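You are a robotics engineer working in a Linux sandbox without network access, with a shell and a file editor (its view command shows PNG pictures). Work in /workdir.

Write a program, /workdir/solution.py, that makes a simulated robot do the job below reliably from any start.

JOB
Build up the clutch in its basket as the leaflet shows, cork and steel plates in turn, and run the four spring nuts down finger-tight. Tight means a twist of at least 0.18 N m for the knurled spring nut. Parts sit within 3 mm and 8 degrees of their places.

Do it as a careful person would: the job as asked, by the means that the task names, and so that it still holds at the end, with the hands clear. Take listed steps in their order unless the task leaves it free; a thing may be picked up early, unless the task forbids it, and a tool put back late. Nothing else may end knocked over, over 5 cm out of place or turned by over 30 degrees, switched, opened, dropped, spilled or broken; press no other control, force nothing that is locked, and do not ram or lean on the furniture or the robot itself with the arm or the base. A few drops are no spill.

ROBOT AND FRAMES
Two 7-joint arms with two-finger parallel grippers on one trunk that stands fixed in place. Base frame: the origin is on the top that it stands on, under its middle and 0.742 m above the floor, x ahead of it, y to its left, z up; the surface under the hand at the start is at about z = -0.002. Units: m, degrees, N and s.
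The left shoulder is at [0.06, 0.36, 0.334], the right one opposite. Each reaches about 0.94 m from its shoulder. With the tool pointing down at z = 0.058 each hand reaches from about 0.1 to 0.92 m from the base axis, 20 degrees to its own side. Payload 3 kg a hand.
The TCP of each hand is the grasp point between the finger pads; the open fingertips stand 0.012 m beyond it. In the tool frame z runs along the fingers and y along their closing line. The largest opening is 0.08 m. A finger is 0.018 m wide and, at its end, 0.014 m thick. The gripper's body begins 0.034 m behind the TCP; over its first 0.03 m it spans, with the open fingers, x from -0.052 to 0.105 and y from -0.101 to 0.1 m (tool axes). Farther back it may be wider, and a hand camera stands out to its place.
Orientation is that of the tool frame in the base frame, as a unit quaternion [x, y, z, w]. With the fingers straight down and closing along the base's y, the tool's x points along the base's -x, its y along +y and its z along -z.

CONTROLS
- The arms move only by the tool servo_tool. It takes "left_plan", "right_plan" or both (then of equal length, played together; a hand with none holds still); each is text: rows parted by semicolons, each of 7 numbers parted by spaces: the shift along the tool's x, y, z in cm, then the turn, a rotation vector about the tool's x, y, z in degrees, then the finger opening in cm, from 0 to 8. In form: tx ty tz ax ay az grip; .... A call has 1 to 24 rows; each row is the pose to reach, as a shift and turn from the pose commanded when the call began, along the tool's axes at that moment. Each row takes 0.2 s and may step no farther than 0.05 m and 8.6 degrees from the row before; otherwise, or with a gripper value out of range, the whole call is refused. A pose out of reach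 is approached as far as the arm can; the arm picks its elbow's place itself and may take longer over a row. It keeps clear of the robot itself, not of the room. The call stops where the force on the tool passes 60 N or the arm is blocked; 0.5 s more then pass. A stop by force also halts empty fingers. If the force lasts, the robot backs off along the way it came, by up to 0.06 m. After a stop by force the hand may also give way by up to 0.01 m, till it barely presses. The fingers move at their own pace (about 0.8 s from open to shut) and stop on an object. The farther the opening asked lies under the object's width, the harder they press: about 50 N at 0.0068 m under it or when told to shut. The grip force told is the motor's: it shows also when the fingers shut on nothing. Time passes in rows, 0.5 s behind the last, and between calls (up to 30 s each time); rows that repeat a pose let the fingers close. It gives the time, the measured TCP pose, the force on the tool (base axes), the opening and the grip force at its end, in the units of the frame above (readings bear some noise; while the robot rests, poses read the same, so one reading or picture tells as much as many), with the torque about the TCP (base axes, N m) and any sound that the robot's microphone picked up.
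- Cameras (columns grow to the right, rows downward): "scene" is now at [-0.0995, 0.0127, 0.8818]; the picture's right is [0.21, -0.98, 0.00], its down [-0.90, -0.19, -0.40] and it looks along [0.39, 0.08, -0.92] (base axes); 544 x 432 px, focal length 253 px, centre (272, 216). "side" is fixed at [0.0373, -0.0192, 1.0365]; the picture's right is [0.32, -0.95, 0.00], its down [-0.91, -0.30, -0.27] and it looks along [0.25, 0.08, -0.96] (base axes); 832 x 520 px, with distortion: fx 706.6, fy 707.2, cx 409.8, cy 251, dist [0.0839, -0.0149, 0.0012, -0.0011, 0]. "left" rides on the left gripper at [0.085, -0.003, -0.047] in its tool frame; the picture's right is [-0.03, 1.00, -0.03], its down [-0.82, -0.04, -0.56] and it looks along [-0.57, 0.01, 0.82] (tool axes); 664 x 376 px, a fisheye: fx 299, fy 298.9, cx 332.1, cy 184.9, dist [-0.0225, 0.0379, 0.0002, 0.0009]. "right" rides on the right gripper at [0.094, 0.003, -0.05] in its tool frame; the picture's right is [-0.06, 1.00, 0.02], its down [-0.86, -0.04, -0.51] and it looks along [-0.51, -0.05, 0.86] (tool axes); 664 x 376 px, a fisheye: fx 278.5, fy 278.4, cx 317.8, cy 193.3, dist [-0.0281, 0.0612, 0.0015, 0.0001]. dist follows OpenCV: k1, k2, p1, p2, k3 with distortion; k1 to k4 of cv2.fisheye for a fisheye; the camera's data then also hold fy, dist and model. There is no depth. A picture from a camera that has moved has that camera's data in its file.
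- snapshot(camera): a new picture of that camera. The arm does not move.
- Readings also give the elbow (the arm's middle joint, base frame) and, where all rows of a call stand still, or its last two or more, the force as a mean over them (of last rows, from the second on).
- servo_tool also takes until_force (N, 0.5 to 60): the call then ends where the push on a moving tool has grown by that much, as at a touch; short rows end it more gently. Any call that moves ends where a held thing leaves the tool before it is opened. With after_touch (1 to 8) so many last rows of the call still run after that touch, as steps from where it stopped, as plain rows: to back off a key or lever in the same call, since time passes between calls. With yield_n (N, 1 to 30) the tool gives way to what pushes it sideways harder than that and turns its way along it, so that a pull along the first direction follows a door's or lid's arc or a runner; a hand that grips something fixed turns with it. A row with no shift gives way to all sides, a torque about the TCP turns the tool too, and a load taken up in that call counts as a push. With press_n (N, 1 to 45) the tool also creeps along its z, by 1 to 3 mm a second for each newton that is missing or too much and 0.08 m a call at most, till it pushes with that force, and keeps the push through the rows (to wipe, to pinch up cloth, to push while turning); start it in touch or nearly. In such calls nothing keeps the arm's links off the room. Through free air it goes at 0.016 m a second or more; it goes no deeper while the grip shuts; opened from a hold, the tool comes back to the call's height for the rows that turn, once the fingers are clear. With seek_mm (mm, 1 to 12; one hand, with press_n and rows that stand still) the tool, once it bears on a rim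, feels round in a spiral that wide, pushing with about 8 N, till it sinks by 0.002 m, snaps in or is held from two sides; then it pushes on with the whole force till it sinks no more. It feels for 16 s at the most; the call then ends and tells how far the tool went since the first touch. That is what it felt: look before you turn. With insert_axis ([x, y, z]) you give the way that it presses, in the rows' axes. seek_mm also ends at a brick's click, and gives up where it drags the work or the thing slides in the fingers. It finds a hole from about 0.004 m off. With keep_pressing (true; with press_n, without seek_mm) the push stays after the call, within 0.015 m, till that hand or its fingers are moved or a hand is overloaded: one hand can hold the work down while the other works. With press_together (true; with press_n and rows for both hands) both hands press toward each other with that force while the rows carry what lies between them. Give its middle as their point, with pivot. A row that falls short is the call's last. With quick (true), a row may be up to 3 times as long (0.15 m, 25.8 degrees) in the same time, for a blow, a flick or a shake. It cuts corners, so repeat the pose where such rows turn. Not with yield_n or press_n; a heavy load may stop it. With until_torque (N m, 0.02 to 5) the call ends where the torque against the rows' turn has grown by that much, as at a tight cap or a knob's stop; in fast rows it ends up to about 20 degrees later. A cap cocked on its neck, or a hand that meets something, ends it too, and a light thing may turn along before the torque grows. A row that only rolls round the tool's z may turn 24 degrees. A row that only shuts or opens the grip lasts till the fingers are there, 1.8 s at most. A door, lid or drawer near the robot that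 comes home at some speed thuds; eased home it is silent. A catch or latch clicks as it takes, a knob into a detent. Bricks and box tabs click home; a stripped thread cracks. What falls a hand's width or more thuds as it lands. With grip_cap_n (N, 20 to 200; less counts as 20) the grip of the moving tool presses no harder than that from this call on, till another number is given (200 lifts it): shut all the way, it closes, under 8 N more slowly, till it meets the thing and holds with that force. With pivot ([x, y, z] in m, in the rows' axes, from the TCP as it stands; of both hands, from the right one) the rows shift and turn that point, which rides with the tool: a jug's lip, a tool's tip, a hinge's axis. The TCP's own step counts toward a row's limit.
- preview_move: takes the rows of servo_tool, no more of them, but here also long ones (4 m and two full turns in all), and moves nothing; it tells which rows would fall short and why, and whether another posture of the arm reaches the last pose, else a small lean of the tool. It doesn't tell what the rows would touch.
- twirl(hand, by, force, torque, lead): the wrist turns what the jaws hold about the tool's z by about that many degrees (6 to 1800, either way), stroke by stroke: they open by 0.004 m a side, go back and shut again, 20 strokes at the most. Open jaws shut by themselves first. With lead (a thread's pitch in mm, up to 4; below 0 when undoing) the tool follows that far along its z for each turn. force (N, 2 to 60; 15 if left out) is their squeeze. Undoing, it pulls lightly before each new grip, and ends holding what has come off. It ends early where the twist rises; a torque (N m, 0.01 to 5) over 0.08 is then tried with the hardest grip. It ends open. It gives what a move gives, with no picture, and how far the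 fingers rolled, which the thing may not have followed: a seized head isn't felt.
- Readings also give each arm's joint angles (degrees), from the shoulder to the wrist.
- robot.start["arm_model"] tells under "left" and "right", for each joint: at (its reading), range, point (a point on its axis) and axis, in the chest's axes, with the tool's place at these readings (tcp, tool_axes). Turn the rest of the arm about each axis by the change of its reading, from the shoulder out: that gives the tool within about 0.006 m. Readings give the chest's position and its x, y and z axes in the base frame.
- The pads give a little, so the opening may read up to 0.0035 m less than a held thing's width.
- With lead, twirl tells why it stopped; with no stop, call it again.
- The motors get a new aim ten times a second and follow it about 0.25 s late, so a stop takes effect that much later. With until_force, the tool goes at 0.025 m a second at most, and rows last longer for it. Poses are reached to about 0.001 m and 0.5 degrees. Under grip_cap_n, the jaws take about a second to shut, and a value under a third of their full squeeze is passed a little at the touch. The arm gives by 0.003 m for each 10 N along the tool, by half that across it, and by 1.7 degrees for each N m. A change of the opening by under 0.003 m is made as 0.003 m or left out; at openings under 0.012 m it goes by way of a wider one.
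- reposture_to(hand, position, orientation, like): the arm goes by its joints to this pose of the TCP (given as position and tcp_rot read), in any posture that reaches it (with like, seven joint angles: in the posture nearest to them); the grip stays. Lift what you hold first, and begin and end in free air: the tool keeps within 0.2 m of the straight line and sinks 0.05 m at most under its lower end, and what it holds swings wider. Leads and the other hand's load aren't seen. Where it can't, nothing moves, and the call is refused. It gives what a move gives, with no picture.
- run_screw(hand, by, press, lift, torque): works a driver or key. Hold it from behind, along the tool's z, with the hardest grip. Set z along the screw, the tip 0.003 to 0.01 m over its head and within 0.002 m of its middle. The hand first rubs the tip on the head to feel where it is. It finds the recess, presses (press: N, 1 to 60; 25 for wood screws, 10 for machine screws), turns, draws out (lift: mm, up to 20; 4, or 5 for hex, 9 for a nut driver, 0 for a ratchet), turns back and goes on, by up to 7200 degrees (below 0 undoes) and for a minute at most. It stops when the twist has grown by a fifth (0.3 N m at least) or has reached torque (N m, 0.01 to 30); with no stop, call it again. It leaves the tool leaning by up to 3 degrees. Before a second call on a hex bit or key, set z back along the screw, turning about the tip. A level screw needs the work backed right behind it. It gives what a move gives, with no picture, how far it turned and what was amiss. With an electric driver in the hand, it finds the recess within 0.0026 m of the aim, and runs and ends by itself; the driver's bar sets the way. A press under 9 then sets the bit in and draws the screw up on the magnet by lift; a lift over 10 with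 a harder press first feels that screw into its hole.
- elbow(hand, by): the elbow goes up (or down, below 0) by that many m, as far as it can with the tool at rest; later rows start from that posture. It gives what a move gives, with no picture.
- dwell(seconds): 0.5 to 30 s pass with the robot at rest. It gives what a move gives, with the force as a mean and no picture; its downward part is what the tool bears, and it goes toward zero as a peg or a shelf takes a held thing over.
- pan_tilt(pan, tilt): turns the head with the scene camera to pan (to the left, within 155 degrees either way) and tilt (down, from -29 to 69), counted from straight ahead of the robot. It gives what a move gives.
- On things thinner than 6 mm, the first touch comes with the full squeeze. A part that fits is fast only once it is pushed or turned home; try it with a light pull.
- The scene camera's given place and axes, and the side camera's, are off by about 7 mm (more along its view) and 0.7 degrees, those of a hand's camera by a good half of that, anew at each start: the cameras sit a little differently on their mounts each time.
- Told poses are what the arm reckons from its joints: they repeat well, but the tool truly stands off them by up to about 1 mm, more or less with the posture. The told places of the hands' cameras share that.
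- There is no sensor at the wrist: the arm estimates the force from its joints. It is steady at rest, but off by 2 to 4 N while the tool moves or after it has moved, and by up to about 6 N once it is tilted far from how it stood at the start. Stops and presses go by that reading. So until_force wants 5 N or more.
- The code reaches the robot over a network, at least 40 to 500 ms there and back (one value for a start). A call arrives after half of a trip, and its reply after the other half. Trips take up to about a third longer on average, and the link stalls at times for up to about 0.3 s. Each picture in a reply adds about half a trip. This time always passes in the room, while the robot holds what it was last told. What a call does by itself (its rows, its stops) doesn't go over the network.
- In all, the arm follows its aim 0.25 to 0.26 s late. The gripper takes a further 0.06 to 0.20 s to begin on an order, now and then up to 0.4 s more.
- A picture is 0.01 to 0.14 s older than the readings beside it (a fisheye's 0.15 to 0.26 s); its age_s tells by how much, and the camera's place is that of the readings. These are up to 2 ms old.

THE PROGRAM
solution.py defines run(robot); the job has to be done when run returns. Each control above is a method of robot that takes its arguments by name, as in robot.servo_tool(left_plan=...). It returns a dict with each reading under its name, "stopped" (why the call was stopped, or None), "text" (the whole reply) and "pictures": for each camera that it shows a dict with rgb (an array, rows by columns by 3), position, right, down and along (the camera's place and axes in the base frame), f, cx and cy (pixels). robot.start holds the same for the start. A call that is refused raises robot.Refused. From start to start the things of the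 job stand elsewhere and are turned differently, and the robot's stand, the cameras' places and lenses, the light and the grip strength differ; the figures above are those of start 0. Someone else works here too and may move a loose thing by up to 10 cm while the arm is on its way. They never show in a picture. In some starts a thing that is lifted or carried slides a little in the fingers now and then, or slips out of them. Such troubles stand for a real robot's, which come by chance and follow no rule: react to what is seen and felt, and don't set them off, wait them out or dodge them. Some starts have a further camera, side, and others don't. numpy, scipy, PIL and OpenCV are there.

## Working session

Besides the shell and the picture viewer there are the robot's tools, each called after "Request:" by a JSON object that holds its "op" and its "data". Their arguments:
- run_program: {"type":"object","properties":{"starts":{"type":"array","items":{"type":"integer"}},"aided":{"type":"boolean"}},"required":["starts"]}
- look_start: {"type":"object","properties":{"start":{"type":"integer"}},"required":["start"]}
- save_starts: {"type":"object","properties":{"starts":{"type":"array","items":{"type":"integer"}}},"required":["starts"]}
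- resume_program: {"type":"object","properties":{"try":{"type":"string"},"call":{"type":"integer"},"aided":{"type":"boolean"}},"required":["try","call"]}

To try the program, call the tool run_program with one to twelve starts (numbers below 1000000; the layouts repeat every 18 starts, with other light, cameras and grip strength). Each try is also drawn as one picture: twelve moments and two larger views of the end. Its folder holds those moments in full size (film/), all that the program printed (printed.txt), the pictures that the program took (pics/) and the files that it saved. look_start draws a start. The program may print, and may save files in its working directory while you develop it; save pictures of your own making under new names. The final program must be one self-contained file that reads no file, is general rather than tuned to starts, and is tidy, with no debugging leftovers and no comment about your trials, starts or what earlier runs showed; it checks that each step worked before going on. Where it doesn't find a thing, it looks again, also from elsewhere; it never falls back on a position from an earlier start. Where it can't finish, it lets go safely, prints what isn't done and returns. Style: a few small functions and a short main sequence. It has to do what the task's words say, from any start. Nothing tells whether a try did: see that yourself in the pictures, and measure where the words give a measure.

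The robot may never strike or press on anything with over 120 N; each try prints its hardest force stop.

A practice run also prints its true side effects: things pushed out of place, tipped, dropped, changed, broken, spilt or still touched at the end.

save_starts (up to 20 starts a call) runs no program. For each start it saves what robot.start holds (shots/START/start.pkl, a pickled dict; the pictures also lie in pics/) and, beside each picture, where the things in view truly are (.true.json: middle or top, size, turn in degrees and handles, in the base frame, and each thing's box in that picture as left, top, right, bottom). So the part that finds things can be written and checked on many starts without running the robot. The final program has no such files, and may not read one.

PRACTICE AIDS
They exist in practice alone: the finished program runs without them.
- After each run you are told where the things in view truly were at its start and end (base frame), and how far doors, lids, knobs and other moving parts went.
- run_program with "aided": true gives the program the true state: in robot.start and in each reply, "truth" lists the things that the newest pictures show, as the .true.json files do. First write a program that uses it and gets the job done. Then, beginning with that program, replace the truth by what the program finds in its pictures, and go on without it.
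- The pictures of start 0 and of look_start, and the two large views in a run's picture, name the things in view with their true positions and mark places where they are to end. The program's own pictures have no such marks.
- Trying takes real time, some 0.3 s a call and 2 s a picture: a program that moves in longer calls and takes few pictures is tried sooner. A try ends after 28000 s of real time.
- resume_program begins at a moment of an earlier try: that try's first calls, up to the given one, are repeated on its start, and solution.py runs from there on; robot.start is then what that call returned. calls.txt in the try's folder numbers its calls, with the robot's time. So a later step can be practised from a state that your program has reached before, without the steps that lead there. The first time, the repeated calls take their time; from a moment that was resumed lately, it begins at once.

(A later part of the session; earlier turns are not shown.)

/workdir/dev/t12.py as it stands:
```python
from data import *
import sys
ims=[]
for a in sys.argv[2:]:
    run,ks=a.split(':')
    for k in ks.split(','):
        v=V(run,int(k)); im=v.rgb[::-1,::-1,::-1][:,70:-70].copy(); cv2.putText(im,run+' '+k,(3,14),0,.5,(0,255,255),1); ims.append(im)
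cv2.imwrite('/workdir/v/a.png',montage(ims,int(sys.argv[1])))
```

```bash
cd /workdir && cat src/70_handle.py src/80_build.py
```

```text
# ---------------------------------------------------------------- picking up

MEETING_PLACE = np.array([380.0, 0.0, 300.0])
SHARED_AT = {BUTTON: 9.8, SPRING: 10.0, NUT: 5.0}
# Ways to keep the hand off a neighbour: by how much it leans, and how far off the pads' middle it holds the part.
SQUARE = [(0, 0)]
DODGES = list(itertools.product((0, -10, -18, -25, 15, 24, 32, 42), (0, -4, 4)))


def plate_grips(part):
    """Tool poses that take a part, each with the width between the jaws and a cost."""
    kind, pose = part.kind, part.pose
    for angle, side in itertools.product(np.arange(0, 360, kind.period) + 45 * (kind is PLATE), (-90, 90)):
        tips = pose(np.mean(kind.span) * toward(angle) + kind.level * UP)
        yield Pose(tips + TIP * pose.R[:, 2], pose.R @ downward(angle + side)), np.ptp(kind.span), 0.0


def leaning(tips, heading, width, cost, dodges):
    for lean, shift in dodges:
        axes = downward(heading, lean)
        yield (Pose(tips + abs(lean) / 20 * UP + shift * toward(heading) - TIP * axes[:, 2], axes), width,
               cost + 5 * bool(lean) + abs(lean) / 5 + abs(shift))


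def standing_grips(part, dodges=DODGES):
    """What is upside down is taken by its lower end only, so that the other hand can take it over."""
    kind, upright = part.kind, part.pose.tilt < 45
    tips = part.pose((kind.level if upright else SHARED_AT[kind] - 1) * UP)
    for heading in range(0, 360, 10):
        yield from leaning(tips, heading, 2 * STEM_RADIUS if kind is BUTTON and not upright else np.ptp(kind.span), 0, dodges)


def lying_grips(part):
    """The lower end is best, or a lean with a part that is propped up; other grips only serve to move it into the open."""
    kind, tips, across = part.kind, part.middle - 5 * UP, np.ptp(part.kind.span)
    for axis, side in itertools.product(np.outer((1, -1) if kind is SPRING else 1, part.pose.R[:, 2]), (0, 180)):
        heading, head = azimuth(axis) + side, tips + 5 * axis * (kind is BUTTON)
        if part.pose.tilt > 75:
            lower_end = tips + (SHARED_AT[kind] - 10 - kind.height / 2) * axis
            yield from leaning(lower_end, heading, 2 * STEM_RADIUS if kind is BUTTON else across, side / 15, SQUARE)
        elif not side:
            yield from leaning(head + 3 * axis, heading, across, -18, [(42, 8)])
        yield from leaning(head, heading, across, 12, DODGES)
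        yield from leaning(tips, heading + 90, kind.height, 14, DODGES)


def grips(part):
    return plate_grips(part) if part.kind.marks else lying_grips(part) if abs(part.pose.tilt - 90) < 45 else standing_grips(part)


def priced(bench, choices):
    """Grips as arrays of poses, costs with the room that each one needs, and widths."""
    poses, widths, costs = map(np.array, zip(*choices))
    widths = widths * bench.basket.scale
    for width in set(widths):
        costs[widths == width] += bench.crowding(poses[widths == width], hand_points(width + 8, width - 2))
    return poses, costs, widths


def inspect(bench, guess):
    """Looks closely at a listed part with the arm that is to take it; gives the arm and the part."""
    arm = bench.best_arm(*priced(bench, grips(guess))[:2])
    if not guess.kind.marks:
        return arm, identify(bench.look_at(arm, guess.middle), guess)
    slanted = guess.pose.tilt > 0.1
    views = bench.look_at(arm, guess.middle, 3 + slanted)
    plate = measure_plate(views, guess, lean=3 * slanted)
    if plate.score < SURE:
        plate = max(plate, find_stray(views, guess.kind, guess.middle, 40, arm.basket, bench.obstacles()), key=lambda part: part.score)
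    return arm, plate


def locate(bench, kind):
    """Finds a loose part of that kind; looks over the bench again if one has gone or none is left."""
    for stops in (TOUR, WIDE_TOUR, None):
        for guess in bench.candidates(kind):
            bench.parts.remove(guess)
            arm, part = inspect(bench, guess)
            if part.score > FAINT and part.kind is kind:
                return arm, part
            if part.score > FAINT:
                bench.parts.append(replace(part, score=2 * SURE))
            elif stops and (guess.score > SURE or kind.marks):
                break
        if stops:
            bench.survey(stops)
    raise Trouble(f"no loose {kind.name} is in sight")


def check_in_place(arm, part):
    """A last look from right above a part, unless the basket hides it from the camera."""
    view = arm.look()
    sight = arm.basket.inverse()(np.linspace(part.middle, view.eye.p))
    walled = (apart(sight, (0, 0)) < WALL_OUT + 8) & (sight[:, 2] < WALL_TOP)
    if walled[0] or not walled.any():
        if fit([view], part.kind.outline, part.pose, (1, 1, 0.2), spin=0, reaches=(3, 2))[1] < 0.35:
            raise Trouble(f"the {part.kind.name} has moved")


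def take_hold(bench, arm, part, choices):
    """Shuts the jaws on a part with the best of the grips."""
    poses, costs, widths = priced(bench, choices)
    number = bench.approach(arm, poses, costs)
    goal, arm.grip = poses[number], widths[number] + 8
    back = part.pose.R[:, 2] if part.kind.marks else UP
    bench.tried.append(goal)
    arm.go(goal.shifted(30 * back), until_force=12)
    check_in_place(arm, part)
    arm.settle(goal.shifted(14 * back))
    if arm.feel(arm.aim.shifted(-14 * back)) > max(3.5, 2 - part.kind.level):
        raise Trouble(f"something is in the way beside the {part.kind.name}")
    arm.grasp(part, widths[number])


def pick(bench, kind):
    """Picks up a part of that kind; gives the arm that holds it."""
    arm, part = locate(bench, kind)
    take_hold(bench, arm, part, grips(part))
    arm.lift()
    arm.rise(bench.clear_height + max(0, arm.pose.p[2] - arm.carried.bottom - 25))
    return arm


def put_down(bench, arm):
    """Puts a plate back on a free place of the racks, and a small part on a free patch of the bench."""
    outline = hand_points(arm.opening + 8, arm.opening)
    if arm.load.kind.marks:
        patch = arm.load.pose(circle(RING_OUT - 5, 1, 48)[0])
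        poses = [berth.spun(angle) @ arm.load.pose.inverse() for berth in bench.berths for angle in range(0, 360, 15)]
    else:
        level = Pose(np.zeros(3), arm.taken_at.R)
        part = Part(arm.load.kind, level @ arm.load.pose)
        foot = at_height(part.middle, part.bottom)
        patch = level.inverse()(np.concatenate([circle(radius, 3, 24, foot)[0] for radius in range(0, 30, 7)]))
        poses = [Pose(at_height(choice, bench.basket.p[2] - foot[2]), turn(z=choice[2]) @ level.R)
                 for choice in grid(range(170, 480, 15), range(-200, 201, 15), range(0, 360, 90))]
    goal = poses[bench.approach(arm, poses, bench.crowding(poses, np.concatenate([outline, patch])))]
    arm.settle(goal.shifted(14 * UP))
    arm.feel(arm.aim.shifted(-16 * UP))
    arm.release()
    bench.parts.append(arm.let_go)
    arm.rise(bench.clear_height)


def check_load(arm):
    """Measures how the load sits in the fingers."""
    kind = arm.load.kind
    freedom = dict(shift=(3, 3, 1), lean=3, spin=5) if kind.marks else dict(shift=(1, 1, 1), spin=0)
    pose, support = fit([arm.look()], kind.outline, arm.carried.pose, **freedom)
    if support < 0.35:
        raise Trouble(f"the {kind.name} has slid in the fingers")
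    arm.load.pose = arm.pose.inverse() @ pose


def hand_over(bench, giver):
    """Passes a part held by its lower end to the other hand, which then holds it upright."""
    taker, kind = bench.other(giver), giver.load.kind
    pitch = giver.load.pose.tilt / 2 - 90
    offer, accept = (Pose(MEETING_PLACE, downward(-90 * arm.sign, pitch)) for arm in (giver, taker))
    waiting = {arm: pose.shifted([0, 90 * arm.sign, 0]) for arm, pose in ((giver, offer), (taker, accept))}
    width = np.ptp(kind.span) * giver.load.pose.scale
    taker.grip = width + 12
    giver.swing(replace(giver.aim, p=waiting[giver].p))
    for arm in (giver, taker):
        arm.go(waiting[arm])
    giver.go(offer)
    check_load(giver)
    accept = replace(accept, p=giver.carried.pose(max(SHARED_AT[kind] + 1, kind.level) * UP) - TIP * accept.R[:, 2])
    taker.go(accept.shifted(-25 * accept.R[:, 2]))
    try:
        taker.settle(accept)
        taker.grasp(giver.carried, width)
        taker.taken_at = Pose(MEETING_PLACE, downward(0))
        giver.release()
    finally:
        taker.go(accept.shifted(-25 * accept.R[:, 2]), until_force=12)
        for arm in (giver, taker):
            arm.go(waiting[arm])
        for arm in (giver, taker):
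            arm.go(Pose(waiting[arm].p + [0, 60 * arm.sign, 0], downward(-90 * arm.sign)))
    return taker


def fetch(bench, kind):
    """Gives an arm that holds a part of that kind upright."""
    for _ in range(3):
        arm = pick(bench, kind)
        if kind is SPRING and arm.load.pose.R[0, 2] > 0.9:
            arm.load = arm.load.upended()
        held = arm.load.pose
        if held.tilt > 135:
            return arm
        if held.tilt < 8 or (held.R[0, 2] < -0.99 and held(SHARED_AT[kind] * UP)[0] < -8):
            return hand_over(bench, arm)
        put_down(bench, arm)
    raise Trouble(f"the {kind.name} cannot be turned upright")


def empty_hands(bench):
    for arm in bench.arms:
        arm.rise(bench.clear_height)
    for arm in bench.arms:
        if arm.load:
            put_down(bench, arm)


# ---------------------------------------------------------------- building up

BUTTON_SEAT, SPRING_SEAT, NUT_START, NUT_SEAT = 46.0, 44.5, 69.0, 64.0
TWIST = 0.4
STROKES = [180] * 15 + [50] * 24
ATTEMPTS = 7


def insert(bench, arm, seat):
    """Lowers the load onto its seat in the basket."""
    kind, seat = arm.load.kind, arm.basket @ seat
    caught, hover = (arm.basket(z * UP)[2] for z in (kind.caught, STUD_TOP + 5))
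    seats = [seat.spun(angle) for angle in np.arange(0, 360, kind.period)]
    poses = [lifted(spun, caught) @ arm.load.pose.inverse() for spun in seats]
    seat = seats[bench.approach(arm, poses, bench.crowding(poses, hand_points(arm.opening + 8, arm.opening + 8)))]
    for _ in range(3):
        check_load(arm)
        arm.settle(lifted(seat, hover) @ arm.load.pose.inverse())
        arm.feel(arm.aim.shifted((seat.p[2] - 1 - hover) * UP))
        if arm.carried.pose.p[2] > caught:
            arm.play([arm.aim] * 3, press_n=8, seek_mm=3, insert_axis=(-arm.aim.R[2]).tolist())
        if arm.carried.pose.p[2] < caught:
            return
        arm.lift()
        arm.rise(bench.clear_height)
    raise Trouble(f"the {kind.name} does not go in")


def place(bench, goal):
    arm = fetch(bench, goal.kind)
    insert(bench, arm, goal.pose)
    arm.release()
    arm.rise(bench.clear_height)


def seen_at(bench, goal):
    """Looks at a seat in the basket; gives the part that is on it, if any."""
    kind, seat = goal.kind, bench.working.basket @ goal.pose
    views = bench.look_at(bench.working, at_height(seat.p, bench.basket(WALL_TOP * UP)[2]))
    if kind in (CORK, STEEL):
        part = Part(kind, seat)
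        good = (warmth(views, part) > 0.45) == (kind is CORK) and find_stray(views, kind, seat.p, 70, bench.working.basket).score < FAINT
        return part if good else None
    guess = search(views, [Part(kind, seat)], (0, 0, 8)).pose if kind is NUT else seat
    pose, support = fit(views, kind.outline, guess, (2, 2, 2), lean=2 * (kind is PLATE), spin=3, reaches=(3, 2, 2))
    good = support > 0.41 and apart(pose.p, seat.p) < 2.5 and pose.p[2] < seat.p[2] + 2.5 and pose.tilt < 3
    return Part(kind, pose) if good else None


def stroke(arm, home, angle, opening):
    """Turns the nut with the hardest grip and winds the open jaws back; tells whether the full twist was felt."""
    turns = np.linspace(0, angle, angle // 22 + 2)[1:]
    arm.grip = 0
    stopped = arm.play([arm.aim] + [home.spun(a).shifted(-a / 180 * UP) for a in turns], until_torque=TWIST)
    if arm.opening < opening / 2 or (stopped and "torque" not in stopped):
        arm.jaws(opening)
        raise Trouble("the jaws came off the nut")
    arm.grip, turned = opening, wrap(home.heading - arm.aim.heading - 90) + 90
    arm.follow([arm.aim.spun(-a) for a in np.linspace(0, turned, int(turned / 22) + 2)] + [home])
    return bool(stopped)


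def tighten(bench, nut, seat):
    """Runs a nut down in long strokes. If the pads slip before the full twist, short ones take it as far as it goes."""
    arm, width = bench.working, np.ptp(NUT.span)
    home = Pose(at_height(nut.middle, (arm.basket @ seat)((NUT.level + 1) * UP)[2] + TIP), downward(0))
    home = home.spun(arm.twist(home) - 90)
    take_hold(bench, arm, nut, [(home, width, 0.0)])
    arm.load, felt = None, 0
    for angle in STROKES:
        felt = felt + 1 if stroke(arm, home, angle, width * nut.pose.scale + 7) else 0
        if felt == 2:
            break
    arm.rise(bench.clear_height)
    if not seen_at(bench, Part(NUT, seat)):
        raise Trouble("the nut is not down on its spring")


def install(bench, goal, again):
    """Brings a part onto its seat. After any trouble it looks at how things stand and goes on from there."""
    empty_hands(bench)
    part = again and seen_at(bench, goal)
    if not part:
        if again:
            bench.survey()
        place(bench, goal)
        part = seen_at(bench, goal)
    if not part:
        raise Trouble(f"the {goal.kind.name} is not on its seat")
    if goal.kind is NUT:
        tighten(bench, part, Pose(at_height(goal.pose.p, NUT_SEAT)))
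    bench.seated.append(Part(goal.kind, bench.basket @ goal.pose))


def persist(step, *arguments):
    """Repeats a step until it works."""
    for attempt in range(ATTEMPTS - 1):
        with suppress(Trouble):
            return step(*arguments, again=attempt > 0)
    return step(*arguments, again=True)


def withdraw(bench):
    """Lets go of everything and takes the hands away."""
    for _ in range(2):
        with suppress(Trouble):
            empty_hands(bench)
    for arm in bench.arms:
        with suppress(Trouble):
            if arm.load:
                arm.feel(replace(arm.aim, p=at_height(arm.aim.p, bench.basket.p[2] + TIP)))
                arm.release()
            bench.park(arm)


def leaflet_order():
    """The parts on their seats, in the basket's frame."""
    levels = itertools.accumulate((kind.height for kind in STACK), initial=HUB_FLOOR)
    goals = [Part(kind, Pose(z * UP, turn(z=15 * (kind is STEEL)))) for kind, z in zip(STACK, levels)]
    goals.append(Part(BUTTON, Pose(BUTTON_SEAT * UP)))
    for kind, z in (SPRING, SPRING_SEAT), (NUT, NUT_START):
        goals += [Part(kind, Pose(POST_CIRCLE * toward(angle) + z * UP)) for angle in (0, 180, 90, 270)]
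    return goals


def run(robot):
    bench, goals = Bench(robot), leaflet_order()
    try:
        persist(bench.explore)
        for goal in goals:
            persist(install, bench, goal)
    except Trouble as trouble:
        print(f"Stopped: {trouble}. Not done: {', '.join(goal.kind.name for goal in goals[len(bench.seated):])}.")
    finally:
        withdraw(bench)
```

```bash
cd /workdir && cat src/40_fit.py src/45_find.py; cat dev/spy.py dev/test8.py; cat dev/res.sh dev/sm.sh dev/tr.sh dev/build.sh
```

```text
# ---------------------------------------------------------------- measuring

def nudged(pose, step):
    return Pose(pose.p + step[:3], turn(*step[3:6]) @ pose.R, pose.scale * (1 + step[6]))


def fit(views, outline, pose, shift=(5, 5, 5), lean=0.0, spin=10.0, grow=0.0, reaches=(5, 3, 2, 2)):
    """Moves a pose until the outline lies on the views' edges, about as far as the bounds allow.

    Gives the pose and the share of the outline that was found.
    """
    bounds = np.array([*shift, lean, lean, spin, grow]) + 1e-6
    probes = np.diag([0.1] * 6 + [0.001])
    moved, support = np.zeros(7), 0.0
    for reach in reaches:
        rows, seen = [], 0
        for view in views:
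            points, tangents = outline(pose.inverse()(view.eye.p))
            pixels = view.project(pose(points))
            found, normal, weight = view.edges(pose(points), tangents @ pose.R.T, reach)
            slopes = [((view.project(nudged(pose, d)(points)) - pixels) * normal).sum(1) / d.sum() for d in probes]
            rows.append(np.column_stack([*slopes, ((found - pixels) * normal).sum(1), weight]))
            seen += max(view.sees(pixels).sum(), 0.3 * len(points))
        rows = np.concatenate(rows)
        slopes, miss, weight = rows[:, :7], rows[:, 7], rows[:, 8]
        step = np.zeros(7)
        for tolerance in np.geomspace(reach, 0.5, 6):
            trust = weight / (1 + ((miss - slopes @ step) / tolerance) ** 2)
            step = np.linalg.solve(slopes.T * trust @ slopes + np.diag(bounds ** -2),
                                   slopes.T @ (trust * miss) - moved / bounds ** 2)
        pose, moved = nudged(pose, step), moved + step
        support = (weight * np.exp(-(miss - slopes @ step) ** 2)).sum() / seen
    return pose, support


def search(views, guesses, reach):
    """The guess of a small part whose outline follows the views' edges best, shifted by up to reach."""
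    shifts = grid(*[np.arange(-r, r + 0.1, 0.8) for r in reach])
    middle, scores = guesses[0].middle, np.zeros((len(guesses), len(shifts)), np.float32)
    for view in views:
        moves = (view.project(middle + shifts) - view.project(middle)).round().astype(int)
        far = abs(moves).max()
        corner = view.project(middle).round() - far - 60
        patch = corner + np.dstack(np.indices((2 * far + 121,) * 2))
        grain = ndimage.gaussian_filter(grain_of(110 * np.log(view.colours(patch) + 25)), 0.6)
        windows = sliding_window_view(grain * view.sees(patch), (2 * far + 1,) * 2)
        for score, guess in zip(scores, guesses):
            points, tangents = guess.kind.outline(guess.pose.inverse()(view.eye.p))
            pixels = view.project(guess.pose(points))
            along = unit(view.project(guess.pose(points + 0.1 * tangents)) - pixels) @ [1, 1j]
            cells = np.clip(pixels - corner - far + 0.5, 0, 120).astype(int)
            match = -np.tensordot(along ** -2, windows[*cells.T], 1).real - 0.2 * view.sees(pixels).sum()
            score += match[*(moves + far).T] / len(views)
    best, shift = np.unravel_index(np.argmax(scores), scores.shape)
    return Part(guesses[best].kind, guesses[best].pose.shifted(shifts[shift]), scores.max())


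def tints(colours):
    """How warm, how red and how blue each colour is, from 0 to 1."""
    red, green, blue = np.moveaxis(colours, -1, 0)
    warmth, redness = (red - blue) / (red + blue + 20), (red - green) / (red + green + 20)
    return np.clip([(warmth - 0.05) / 0.08, (redness - 0.15) / 0.1, (-warmth - 0.12) / 0.1], 0, 1)


class Chart:
    """A grid on which views are laid out as seen from above, in the base frame or a given one."""

    def __init__(self, low, high, pitch, frame=Pose(np.zeros(3))):
        self.low, self.pitch, self.frame = np.array(low[:2], float), pitch, frame
        self.xy = np.stack(np.meshgrid(*[np.arange(a, b, pitch, dtype=float) for a, b in zip(low[:2], high[:2])],
                                       indexing="ij"), -1)

    def picture(self, view, z):
        """The view's colours on the grid at that height, and where they are of use."""
        pixels = view.project(self.frame(np.dstack([self.xy, np.full(self.xy.shape[:2], z)])))
        eye = self.frame.inverse()(view.eye.p)
        return view.colours(pixels), view.sees(pixels) & (apart(self.xy, eye) < 1.7 * (eye[2] - z))

    def cells(self, points):
        index = np.round((np.asarray(points)[..., :2] - self.low) / self.pitch).astype(int)
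        return tuple(np.moveaxis(np.clip(index, 0, np.array(self.xy.shape[:2]) - 1), -1, 0))

    def grain(self, views, z):
        """Edge directions that the views agree on at that height, as doubled angles."""
        total, count = 0, 0.5
        for view in views:
            colours, good = self.picture(view, z)
            total, count = total + good * grain_of(colours), count + good
        return total / count

    def vote(self, views, z):
        """The tints at that height, averaged over the views."""
        total, count = 0, 0
        for view in views:
            colours, good = self.picture(view, z)
            total, count = total + good * tints(colours), count + good
        return total / np.maximum(count, 2.5)

    def peaks(self, score, spacing, least):
        tops = (score == ndimage.maximum_filter(score, int(2 * spacing / self.pitch))) & (score > least)
        return sorted(zip(score[tops], self.xy[tops]), key=lambda top: -top[0])

    def circles(self, grain, radii):
        """How well circles of these radii about each cell follow the grain."""
        span = np.arange(-int(64 / self.pitch), int(64 / self.pitch) + 1) * self.pitch
        around = np.add.outer(span, 1j * span)
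        band = sum(np.exp(-((abs(around) - r) / self.pitch) ** 2) for r in radii)
        kernel = band * np.exp(2j * np.angle(around)) / band.sum()
        return sum(cv2.filter2D(part(grain).astype(np.float32), -1, part(kernel)) for part in (np.real, np.imag))

    def best_turn(self, grain, marks, centre, period, scales):
        """The pose about centre at which the marks follow the grain best, and how well."""
        points, tangents = (v[:, 0] + 1j * v[:, 1] for v in marks)
        shifts = np.add.outer([-1, 0, 1], [-1j, 0, 1j]).ravel() * self.pitch
        angle, scale, shift = (a.reshape(-1, 1) for a in np.meshgrid(np.arange(0, period, 1.5), scales, shifts))
        spin = np.exp(1j * np.radians(angle))
        placed = complex(*centre[:2]) + shift + scale * spin * points
        score = -(grain[self.cells(np.dstack([placed.real, placed.imag]))] / (spin * tangents) ** 2).real.mean(1)
        k = np.argmax(score)
        return self.frame @ Pose(centre + [shift[k, 0].real, shift[k, 0].imag, 0], turn(z=angle[k, 0]), scale[k, 0]), score[k]


def facing(views, point, most=5):
    """The nearest views that show the point."""
    showing = [v for v in views if v.sees(v.project(point[None]))[0]]
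    return sorted(showing or views, key=lambda v: np.linalg.norm(v.eye.p - point))[:most]


# ---------------------------------------------------------------- finding things

BENCH_AREA = (20, -500), (620, 520)
LANE = 220.0
FAINT, SURE = 6.0, 10.0


def find_basket(views, cloud):
    """The basket's pose: on the table top, with a post on its x axis, at the kit's scale."""
    chart = Chart(*BENCH_AREA, 1.5)
    racked = np.median(cloud[abs(cloud[:, 2] - 15) < 35, 2])
    grain = chart.grain(views, racked)
    scale = max(np.arange(0.92, 1.15, 0.02), key=lambda k: sum(
        score for score, _ in chart.peaks(chart.circles(grain, [RING_IN * k, RING_OUT * k]), 60, 0)[:5]))
    table = racked - RAIL_TOP - CORK_TOP
    grain = chart.grain(views, table + WALL_TOP * scale)
    rounds = chart.peaks(chart.circles(grain, [WALL_IN * scale, WALL_OUT * scale]), 60, 0)[:4]
    pose, score = max((chart.best_turn(grain, BASKET_MARKS, at_height(xy, table), 45, [scale]) for _, xy in rounds), key=by_score)
    if score < 0.25:
        raise Trouble("the basket is not in sight")
    return max((fit(facing(views, pose.p, 10), basket_outline, pose.spun(a), grow=0.03) for a in (0, 45, 90, 135)), key=by_score)[0]


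class Leaflet:
    """The slanted sheet behind the work. Beyond a lane at either end, other sheets may stand in line with it."""

    def __init__(self, cloud, basket):
        x, y, z = (cloud - basket.p).T
        points = cloud[(x > 120) & (x < 550) & (abs(y) < 300) & (z > 35)]
        slant = np.array([np.median(points[:, 0] - 0.6 * points[:, 2]), 0, 0.6])
        self.slant = least_squares(lambda slant: self.before(points, slant), slant, loss="cauchy", f_scale=3).x
        self.ends = np.percentile(self.along(points[abs(self.before(points, self.slant)) < 6]), [1, 99]) + [-30, 30]

    @staticmethod
    def before(points, slant):
        return slant[0] + points[..., 1:] @ slant[1:] - points[..., 0]

    def along(self, points):
        return points[..., 1] + self.slant[1] * points[..., 0]

    def gap(self, points):
        """How far the points keep off it."""
        beside = abs(self.along(points) - self.ends.mean()) - np.ptp(self.ends) / 2
        return np.maximum(self.before(points, self.slant), np.minimum(beside, LANE - beside))


def not_edge_on(views, plate):
    return [view for view in views if unit(view.eye.p - plate.middle) @ plate.pose.R[:, 2] > 0.35] or views


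def warmth(views, ring):
    """The share of a ring's face that has the colour of cork."""
    face = ring.pose(circle((RING_IN + RING_OUT) / 2, ring.kind.height, 48)[0])[None]
    samples = [tints(view.colours(view.project(face)))[0][view.sees(view.project(face))] for view in not_edge_on(views, ring)]
    return np.concatenate([[0.5], *samples]).mean()


def measure_plate(views, plate, lean):
    pose, support = fit(not_edge_on(views, plate), plate.kind.outline, plate.pose, lean=lean)
    return Part(plate.kind, pose, np.interp(support, (0, 0.46, 0.6, 1), (0, FAINT, SURE, 2 * SURE)))


def find_plates(views, basket):
    """Round things that may be loose cork, steel and pressure plates lying about level."""
    chart, found = Chart(*BENCH_AREA, 1.5), []
    for z in basket.p[2] + np.array([RAIL_TOP, TRAY_TOP, TRAY_TOP / 2, 0]) + 2.5:
        grain = chart.grain(views, z)
        for _, xy in chart.peaks(chart.circles(grain, basket.scale * np.array([RING_IN, RING_OUT])), 30, 0.25):
            if apart(xy, basket.p) > 60 and all(apart(xy, plate.middle) > 30 for plate in found if plate.score > SURE):
                turns = {kind: chart.best_turn(grain, kind.marks, at_height(xy, z - 2.5), kind.period, [basket.scale])
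                         for kind in (CORK, STEEL, PLATE)}
                kind = max(turns, key=lambda kind: turns[kind][1])
                found.append(measure_plate(facing(views, at_height(xy, z), 8), Part(kind, turns[kind][0]), lean=0))
    return [plate for plate in found if all(plate.score >= other.score for other in found if apart(plate.middle, other.middle) < 30)]


def find_stray(views, kind, place, reach, basket, known=()):
    """The best match for a loose plate that lies within reach of a place, at any slant."""
    def fits_the_bill(plate):
        sunk = apart(plate.middle, basket.p) < 25 and plate.pose.p[2] < basket(HUB_TOP * UP)[2] - 1 and plate.pose.tilt < 3
        listed = any(np.linalg.norm(plate.middle - other.middle) < 8 for other in known)
        return not sunk and not listed and (warmth(views, plate) > 0.35) == (kind is CORK)

    rounds, found = [], []
    for slant in grid(*[range(-45, 46, 9)] * 2):
        chart = Chart([-reach - 45] * 2, [reach + 45] * 2, 2.5, Pose(at_height(place, basket.p[2] + 36), turn(*slant)))
        for z in range(-35, 36, 5) if np.hypot(*slant) < 47 else ():
            scores = chart.circles(chart.grain(views, z), basket.scale * np.array([RING_IN, RING_OUT]))
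            peaks = chart.peaks(scores * (apart(chart.xy, (0, 0)) < reach), 10, 0)
            rounds += [(np.r_[chart.frame(at_height(xy, z)), slant / 2], chart, at_height(xy, z), score) for score, xy in peaks[:3]]
    while rounds and len(found) < 30:
        key, chart, centre, _ = max(rounds, key=by_score)
        rounds = [other for other in rounds if np.linalg.norm(other[0] - key) > 8]
        pose, _ = chart.best_turn(chart.grain(views, centre[2]), kind.marks, centre - kind.height * UP, kind.period, [basket.scale])
        found.append(measure_plate(views, Part(kind, pose), lean=6))
    for plate in best_first(filter(fits_the_bill, found))[:4]:
        found += [measure_plate(views, Part(kind, plate.pose.spun(kind.period * k / 6)), lean=6) for k in range(6)]
    return next(filter(fits_the_bill, best_first(found)), Part(kind, Pose(place), 0))


def find_spots(views, chart, levels, scale, plates=()):
    """Small red or golden things, as rough guesses of springs and nuts."""
    scores, reds = [], []
    distance = np.hypot(*np.mgrid[-10:11, -10:11]) * chart.pitch
    covered = np.any([apart(chart.xy, plate.middle) < plate.kind.radius * scale + 4 for plate in plates], 0)
    for z in levels:
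        warm, red, _ = chart.vote(views, z)
        warm = ndimage.white_tophat(np.maximum(warm, covered), size=(19, 1))
        warm = ndimage.convolve(warm, (distance < 7) / (distance < 7).sum())
        scores.append(warm - 0.5 * ndimage.maximum_filter(warm, footprint=abs(distance - 18.5) < 1.5))
        reds.append(ndimage.uniform_filter(red, 5))
    spots = []
    for _, xy in chart.peaks(np.max(scores, 0), 12, 0.35):
        layer = np.argmax([score[chart.cells(xy)] for score in scores])
        kind = SPRING if reds[layer][chart.cells(xy)] > 0.4 else NUT
        spots.append(Part(kind, Pose(at_height(xy, levels[layer] - kind.height / 2), scale=scale)))
    return spots


def identify(views, spot):
    """What small part is at a spot and how it lies."""
    lying, propped = ([turn(z=angle) @ turn(y=tilt) for angle in range(0, 360, 12)] for tilt in (90, 63))
    guesses = [Part(kind, Pose(spot.middle - axes[:, 2] * spot.pose.scale * kind.height / 2, axes, spot.pose.scale))
               for kind in ([SPRING] if spot.kind is SPRING else [NUT, BUTTON])
               for axes in [np.eye(3), *lying] + [turn(x=180), *propped] * (kind is BUTTON)]
    part = search(views, guesses, (10, 10, 10))
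    return replace(part, pose=fit(views, part.kind.outline, part.pose, (2, 2, 2), reaches=(3, 2, 2))[0])


def fixture_heights(chart, views, basket, parts):
    """A height map of the blue racks and tray with their rails and pegs, and of the basket."""
    covered = np.any([part.covers(chart.xy, 3) for part in parts], 0)
    smeared = np.any([part.covers(chart.xy, 20) for part in parts if not part.kind.marks], 0)
    warm, _, blue = chart.vote(views, basket.p[2] + RAIL_TOP)
    pegs = ndimage.binary_closing(blue > 0.6, iterations=3) & (warm + blue < 0.3) & ~covered
    rails = (warm > 0.3) & (blue < 0.15) & ~covered & ~smeared
    lengthwise = np.zeros((49, 49), bool)
    lengthwise[*np.round(24 + np.outer(toward(wrap(basket.heading, 90))[:2], range(-24, 25))).astype(int)] = True
    rails |= covered & ndimage.binary_closing(rails, lengthwise)
    slabs = ndimage.binary_closing(chart.vote(views, basket.p[2] + 12)[2] > 0.5, iterations=2)
    heights = np.select([pegs, rails, slabs], [PEG_TOP, RAIL_TOP, TRAY_TOP], 0.0)
    local = basket.inverse()(np.dstack([chart.xy, heights]))[..., :2]
    for half, top in (FOOT_HALF + 6, 0), (FOOT_HALF, FOOT_TOP):
        heights[abs(local).max(-1) < half] = top * basket.scale
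    towers = [((0, 0), GEAR_RADIUS, GEAR_TOP), ((0, 0), WALL_OUT, WALL_TOP + 2), ((0, 0), BOSS_RADIUS, 57)]
    for centre, radius, top in towers + [(POST_CIRCLE * toward(a), 6, STUD_TOP) for a in range(0, 360, 90)]:
        heights[apart(local, centre) < radius] = top * basket.scale
    return basket.p[2] + heights



# ---- dev only
import pickle,time,traceback
np.set_printoptions(precision=2,suppress=True,linewidth=200)
def log(*a): print(*a,file=open('log.txt','a'))
class Spy:
    def __init__(s,robot): s.robot=robot; s.start=robot.start; s.Refused=robot.Refused; s.n=0; s.pics=0; s.truth=robot.start.get('truth')
    def __getattr__(s,name):
        def call(**k):
            r=getattr(s.robot,name)(**k); s.n+=1; s.last=r
            if r.get('truth'): s.truth=r['truth']
            side=k.get('hand') or ('left' if 'left_plan' in k else 'right')
            o={a:b for a,b in k.items() if 'plan' not in a and a not in ('hand','position','orientation','like')}
            if name=='snapshot': s.pics+=1; log(f'  #{s.n} pic {s.pics}',k['camera'])
            elif side+'_position' in r and name!='preview_move':
                P=Pose(np.array(r[side+'_position'])*1000,Rotation.from_quat(r[side+'_tcp_rot']).as_matrix())
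                log(f'  #{s.n} t{r["time"]:.0f}',name[:5],side[0],o or '',P.p,'h%.1f'%wrap(P.heading),turn_of(downward(P.heading).T@P.R)[:2],'F',r[side+'_ft_force'],'Mz',r[side+'_moment'][2],'w%.1f'%(r[side+'_grip_width']*1000),r[side+'_grip_force'],np.round(r[side+'_joint angles']).astype(int),(r.get('stopped') or '').split('): ')[-1][:160].split('; the comm')[0],[l for l in r['text'].split('\n') if 'sound' in l or 'heard' in l] or '')
                if name=='twirl' or 'seek_mm' in k: log('     ',{a:b for a,b in r.items() if not a.startswith(('left','right','chest','head','text','truth','pictures'))}, [l for l in r['text'].split('\n') if not l.startswith(('left','right','chest','head','time'))])
            else: log(f'  #{s.n}',name,r['text'][:200])
            return r
        return call
_look=Arm.look
def look(s):
    v=_look(s); pickle.dump(dict(rgb=cv2.imencode('.png',v.rgb)[1],free=np.packbits(v.free),tool=(v.tool.p,v.tool.R),told=(v.told.p,v.told.R),eye=(v.eye.p,v.eye.R),opening=v.opening,focal=v.focal,centre=v.centre,lens=v.lens,side=s.side,truth=s.robot.truth,cal=bool(s.optics)),open('v%03d.pkl'%s.robot.pics,'wb')); return v
Arm.look=look
def show(P): return f'{P.p} h{wrap(P.heading):.1f} ax{P.R[:2,2]*57.3} s{P.scale:.3f}'
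_follow=Arm.follow
def follow(s,poses,**k):
    try: _follow(s,poses,**k)
    except OutOfReach:
        log('SHORT',s.side,show(poses[-1])); raise
Arm.follow=follow

DROP=0
def tr(robot,p,r=25):
    return [(t['name'].split()[-1],np.array(t['centre'])*1000,t['tilt']) for t in robot.truth or [] if np.linalg.norm(np.array(t['centre'])*1000-p)<r]
def P_(part): return f'{part.kind.name.split()[0][:5] if part.kind is not NUT else "nut"} {np.round(part.middle).astype(int)} t{part.pose.tilt:.0f} s{part.score:.1f}'
def dump(tag,robot,part): pickle.dump((part.kind.name,part.pose.p,part.pose.R,part.pose.scale),open('%s%03d.pkl'%(tag,robot.pics),'wb'))
_fit=fit
def fit(views,outline,pose,*a,**k):
    P,s=_fit(views,outline,pose,*a,**k)
    if len(views)<5 and k.get('lean')!=6: log('   fit',outline.__name__,len(views),P.p-pose.p,turn_of(P.R@pose.R.T),'%.2f'%s)
    return P,s
_check=check_load
def check_load(arm):
    try: _check(arm)
    finally:
        c=arm.carried; log('   HELD',c.kind.name,'pic',arm.robot.pics,show(arm.load.pose),[(n,(p-c.middle)@arm.pose.R,t) for n,p,t in tr(arm.robot,c.middle,15)]); dump('h',arm.robot,c)
_stray=find_stray
def find_stray(views,kind,place,*a):
    s=_stray(views,kind,place,*a); log('   STRAY',P_(s),'from',place); return s
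_stroke=stroke
def stroke(arm,home,angle,o):
    t=_stroke(arm,home,angle,o); marks.append('T' if t else '.' if angle>90 else ','); return t
marks=[]
_tighten=tighten
def tighten(*a):
    marks.clear()
    try: _tighten(*a)
    finally: log('   TWIST',''.join(marks))
_inspect=inspect
def inspect(b,guess):
    arm,part=_inspect(b,guess); log('   LOOK pic',arm.robot.pics,P_(guess),'->',P_(part),[(n,p-part.middle,t) for n,p,t in tr(arm.robot,part.middle)]); dump('i',arm.robot,guess); return arm,part
_stock=Bench.take_stock
def take_stock(b,views):
    _stock(b,views); r=b.arms[0].robot; log('   STOCK pic',r.pics,len(views),'; '.join(P_(p) for p in b.parts))
Bench.take_stock=take_stock
_explore=Bench.explore
def explore(b,again):
    _explore(b,again); log('basket',show(b.basket),*[show(a.basket) for a in b.arms])
    pickle.dump(dict(B=(b.basket.p,b.basket.R,b.basket.scale),**{a.side:(a.basket.p,a.basket.R,a.basket.scale) for a in b.arms}),open('state.pkl','wb'))
Bench.explore=explore
_seen=seen_at
def seen_at(b,goal):
    s=_seen(b,goal); r=b.arms[0].robot; m=Part(goal.kind,b.basket@goal.pose).middle
    log('   SEAT',len(b.seated),'pic',r.pics,bool(s),[(n,p-m,t) for n,p,t in tr(r,m,2.4 if goal.kind in (CORK,STEEL) else 7)]); return s
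_hold=take_hold
def take_hold(b,arm,part,choices):
    _hold(b,arm,part,choices); log('   GRIP',P_(part),'w%.1f'%arm.opening,show(arm.load.pose))
_install=install
def install(b,goal,again):
    if not again: log('=====',len(b.seated),goal.kind.name); b.arms[0].robot.drops=int(rng.random()<DROP)+int(rng.random()<DROP/3)
    _install(b,goal,again)
def _init(s,*a):
    Exception.__init__(s,*a)
    if 'barred' not in a[0]: log('TROUBLE',*a); troubles.append(a[0][4:30])
Trouble.__init__=_init
troubles=[]
_insert=insert
def insert(b,arm,seat):
    r=arm.robot
    if r.drops:
        r.drops-=1; seat_=arm.basket@seat; poses=[seat_.spun(a)@arm.load.pose.inverse() for a in np.arange(0,360,arm.load.kind.period)]
        way=b.way_over(arm,min(poses,key=arm.strain)); b.park(b.other(arm)); arm.rise(way[-1].p[2])
        k=max(3,int(len(way)*rng.random()**.5)); way=way[:k]
        if way[:-3]: arm.follow(way[:-3])
        arm.let_go,load,arm.load=arm.carried,arm.load,None; arm.grip=arm.opening+10; arm.play(way[-3:]); arm.load=load; arm.let_go=arm.carried; arm.load=None
        raise Trouble('the TEST drop')
    _insert(b,arm,seat); log('   IN',show(arm.basket.inverse()@arm.carried.pose))
_run=run
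def run(robot):
    global rng
    rng=np.random.default_rng(int(abs(robot.start['left_position'][0])*1e4)+int(robot.start['pictures'].get('left',{'f':1})['f']*100))
    robot=Spy(robot)
    try: _run(robot)
    except Exception: log(traceback.format_exc()); print('CRASHED')
    log('END'); print(len(troubles),'troubles')
#!/bin/sh
# res.sh RUN_startN FROM TO [extra files]: build for resuming
cd /workdir; R=$1; python3 -c "
import pickle; B=pickle.load(open('runs/$1/state.pkl','rb'))['B']; print('BASKET=',[B[0].tolist(),B[1].tolist(),float(B[2])]); print('FROM,TO=$2,$3')" > /tmp/res.py; shift 3
sh dev/build.sh dev/spy.py dev/test8.py /tmp/res.py dev/test10.py $@
#!/bin/sh
# summary of a step: sm.sh run step [width] [lines]
awk "/^===== /{f=(\$2==$2)} f" /workdir/runs/$1/log.txt | grep "=====\|TROUBLE\|SEAT\|STRAY\|LOOK\|GRIP\|HELD\| IN \|SHORT\|Error" | sed -e 's/array//g' -e 's/  */ /g' -e "s/[()']//g" -e 's/the force on the tool changed by as much.*/TOUCH/' | cut -c1-${3:-130} | head -${4:-25}
#!/bin/sh
# troubles by start: tr.sh RUNNUMBER
for d in /workdir/runs/$1_*; do echo "$(basename $d | cut -c5-): $(awk '/^=====/{s=$2} /^TROUBLE/{$1=""; print s":"$0}' $d/log.txt | sed -e 's/stopped in row [0-9]* (\(.\)[a-z]* hand): the force on the tool changed.*/TOUCH\1/' -e 's/stopped in row.*limit at \([0-9]*\) N.*/LIMIT\1/' -e 's/: the /:/' -e 's/something is in the way.*/inway/' | cut -c1-40 | uniq -c | sed -e 's/^ *1 //' -e 's/^ *\([0-9]*\) /\1x/' | tr '\n' ';')"; done
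#!/bin/sh
cd /workdir; cat src/*.py > dev/sol.py; cat dev/sol.py $@ > solution.py
```

```bash
cd /workdir && ls; ls tries 2>/dev/null | tail -15; sh dev/sm.sh 036_start53 13 | head -70
```

```text
dev
pics
runs
shots
solution.py
src
start0
stats.py
v
===== 13 spring nut
 LOOK pic 146 nut [ 228 -357 -1] t0 s16.5 -> nut [ 229 -357 -2] t0 s22.8 [nut, [ 0.26, -0.32, 0.85], 0]
TROUBLE the spring nut has moved
 SEAT 13 pic 150 False []
 LOOK pic 175 nut [ 176 -359 -1] t0 s17.9 -> nut [ 176 -358 -2] t0 s22.7 [nut, [0.49, 0.12, 0.55], 0]
TROUBLE the left hand cannot get there
 SEAT 13 pic 178 False []
 LOOK pic 203 nut [ 176 -359 -1] t0 s18.5 -> nut [ 176 -358 -2] t0 s23.6 [nut, [0.34, 0.49, 1.32], 0]
TROUBLE the left hand cannot get there
 SEAT 13 pic 206 False []
 LOOK pic 231 nut [ 176 -359 -1] t0 s17.9 -> nut [ 176 -359 -1] t0 s22.4 [nut, [-0.01, 0.55, 0.21], 0]
TROUBLE the left hand cannot get there
 SEAT 13 pic 234 False []
 LOOK pic 259 nut [ 175 -359 -1] t0 s17.6 -> nut [ 175 -359 -2] t0 s22.9 [nut, [0.71, 0.67, 0.97], 0]
TROUBLE the left hand cannot get there
 SEAT 13 pic 262 False []
 LOOK pic 287 nut [ 176 -358 0] t0 s17.5 -> nut [ 176 -359 -2] t0 s23.9 [nut, [0.22, 0.64, 1.07], 0]
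TROUBLE the left hand cannot get there
 SEAT 13 pic 290 False []
 LOOK pic 315 nut [ 175 -359 -2] t0 s16.9 -> nut [ 176 -358 -2] t0 s24.2 [nut, [0.24, 0.32, 0.99], 0]
TROUBLE the left hand cannot get there
```

```bash
cd /workdir && ls runs/036_start53 | grep -v pkl; awk '/LOOK pic 175/{f=1} f' runs/036_start53/log.txt | head -60 | cut -c1-260 | sed -e 's/  */ /g' | awk '{k=$2$3$4$5$6$7$8$9$10; if(k!=p) print; p=k}' | head -40; ls runs/036_start53/film | head -20
```

```text
calls.txt
film
film.png
log.txt
pics
printed.txt
solution.py
 LOOK pic 175 nut [ 176 -359 -1] t0 s17.9 -> nut [ 176 -358 -2] t0 s22.7 [('nut', array([0.49, 0.12, 0.55]), 0)]
 #873 preview_move left hand would fall short: row 15 (row 15: the arm would meet the robot's body; short by 0.084 m and 0.0 degrees; no clear posture reaches the last pose from here; it does with the tool turned by [-1
 #874 t1605 servo l [ 262.3 -389.2 189.8] h119.9 [0.11 0.2 ] F [-0.7, -1.2, 0.1] Mz -0.01 w79.8 0.0 [ 61 55 24 59 -21 70 -157] 
 #875 t1609 servo l [319.8 0. 229.6] h120.0 [0.11 0.2 ] F [1.3, -1.7, -0.9] Mz 0.03 w79.8 0.0 [ 28 -10 26 146 6 43 -190] 
 #876 t1611 repos l [319.9 -0. 230.2] h119.9 [0.17 0.3 ] F [0.7, -0.2, -0.3] Mz 0.01 w79.8 0.0 [ 70 -10 -16 146 -4 43 -183] 
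 #877 preview_move left hand would fall short: row 15, 16, 17 (row 15: the arm would meet the other arm; short by 0.004 m and 0.0 degrees; no clear posture reaches the last pose from here)
 #878 preview_move left hand would fall short: row 20 (row 20: the arm would meet the robot's body; short by 0.091 m and 0.0 degrees; no clear posture reaches the last pose from here; it does with the tool turned by [-1
 #879 preview_move left hand would fall short: row 11, 12, 13 (row 11: the arm would meet the robot's body; short by 0.007 m and 0.0 degrees; no clear posture reaches the last pose from here; it does with the tool turne
 #880 preview_move left hand would fall short: row 16, 17 (row 16: the arm would meet the other arm; short by 0.004 m and 0.0 degrees; no clear posture reaches the last pose from here; it does with the tool turned by [-
 #881 preview_move left hand would fall short: row 13, 14 (row 13: the arm would meet the robot's body; short by 0.025 m and 0.0 degrees; no clear posture reaches the last pose from here; it does with the tool turned by
 #882 preview_move left hand would fall short: row 19 (row 19: the arm would meet the robot's body; short by 0.084 m and 0.0 degrees; no clear posture reaches the last pose from here; it does with the tool turned by [-2
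 #883 preview_move left hand would fall short: row 12 (row 12: the arm would meet the robot's body; short by 0.091 m and 0.0 degrees; no clear posture reaches the last pose from here)
 #884 preview_move left hand would fall short: row 17, 18 (row 17: the arm would meet the other arm; short by 0.042 m and 0.0 degrees; no clear posture reaches the last pose from here)
 #885 preview_move left hand would fall short: row 18 (row 18: the arm would meet the robot's body; short by 0.047 m and 0.0 degrees; no clear posture reaches the last pose from here; it does with the tool turned by [-1
 #886 preview_move left hand would fall short: row 12, 13, 14 (row 12: the arm would meet the robot's body; short by 0.012 m and 0.0 degrees; no clear posture reaches the last pose from here; it does with the tool turne
 #887 preview_move left hand would fall short: row 14, 15, 16, 17, 18, 19 (row 14: the arm would meet the robot's body; short by 0.029 m and 0.0 degrees; no clear posture reaches the last pose from here)
 #888 preview_move left hand would fall short: row 12, 13, 14 (row 12: the arm would meet the robot's body; short by 0.009 m and 0.0 degrees; no clear posture reaches the last pose from here)
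 #889 preview_move left hand would fall short: row 14, 15, 16 (row 14: the arm would meet the robot's body; short by 0.075 m and 0.0 degrees; no clear posture reaches the last pose from here)
 #891 preview_move left hand would fall short: row 13, 14, 15 (row 13: the arm would meet the robot's body; short by 0.017 m and 0.0 degrees; no clear posture reaches the last pose from here)
 #892 preview_move left hand would fall short: row 21 (row 21: the arm would meet the robot's body; short by 0.082 m and 0.0 degrees; no clear posture reaches the last pose from here; it does with the tool turned by [-1
 #893 preview_move left hand would fall short: row 15, 16, 17 (row 15: the arm would meet the other arm; short by 0.01 m and 0.0 degrees; no clear posture reaches the last pose from here)
 #895 preview_move left hand would fall short: row 13, 14, 15, 16, 17, 18, 19 (row 13: the arm would meet the robot's body; short by 0.024 m and 0.0 degrees; no clear posture reaches the last pose from here)
 #896 preview_move left hand would fall short: row 20 (row 20: the arm would meet the robot's body; short by 0.082 m and 0.0 degrees; no clear posture reaches the last pose from here; it does with the tool turned by [-1
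 #897 preview_move left hand would fall short: row 14, 15, 16 (row 14: the arm would meet the robot's body; short by 0.056 m and 0.0 degrees; no clear posture reaches the last pose from here)
 #898 preview_move left hand would fall short: row 13, 14, 15, 16 (row 13: the arm would meet the other arm; short by 0.019 m and 0.0 degrees; no clear posture reaches the last pose from here)
 #899 preview_move left hand would fall short: row 13 (row 13: the arm would meet the robot's body; short by 0.089 m and 0.0 degrees; no clear posture reaches the last pose from here; it does with the tool turned by [-1
 #900 preview_move left hand would fall short: row 17 (row 17: the arm would meet the robot's body; short by 0.045 m and 0.0 degrees; no clear posture reaches the last pose from here; it does with the tool turned by [-1
 #901 preview_move left hand would fall short: row 13, 14, 15, 16, 17, 18, 19 (row 13: the arm would meet the other arm; short by 0.029 m and 0.0 degrees; no clear posture reaches the last pose from here)
 #902 preview_move left hand would fall short: row 16, 17, 18, 19 (row 16: the arm would meet the robot's body; short by 0.023 m and 0.0 degrees; no clear posture reaches the last pose from here; it does with the tool t
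 #904 preview_move left hand would fall short: row 13, 14, 15, 16, 17, 18, 19 (row 13: the arm would meet the robot's body; short by 0.015 m and 0.0 degrees; no clear posture reaches the last pose from here)
 #905 preview_move left hand would fall short: row 15, 16, 17, 18, 19 (row 15: the arm would meet the other arm; short by 0.004 m and 0.0 degrees; no clear posture reaches the last pose from here)
TROUBLE the left hand cannot get there
 #906 preview_move every row is in reach
 #907 t1618 servo l [281. 28.4 113.8] h-139.8 [ 0.29 -0.14] F [-0.4, -1.2, 0.3] Mz -0.04 w79.8 0.0 [ 64 2 -7 156 1 22 -84] 
 #908 pic 176 left
 #909 preview_move every row is in reach
 #910 t1622 servo l [269.1 30. 113.2] h-60.0 [-0.04 0.16] F [-0.6, -0.6, -1.2] Mz -0.12 w79.8 0.1 [ 64 1 -6 158 0 21 -3] 
 #911 pic 177 left
 #912 preview_move every row is in reach
 #913 t1626 servo l [263.8 21.1 113.1] h0.2 [-0. 0.34] F [-0.4, -2.3, -1.0] Mz -0.04 w79.8 0.0 [ 64 2 -5 157 1 22 58] 
00_0s.png
01_51s.png
02_117s.png
03_242s.png
04_381s.png
05_597s.png
06_834s.png
07_1030s.png
08_1272s.png
09_1752s.png
10_2156s.png
11_2517s.png
```

```bash
cd /workdir/dev && python3 t12.py 2 036_start53:173,174,175,147
```

```text
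(no output)
```

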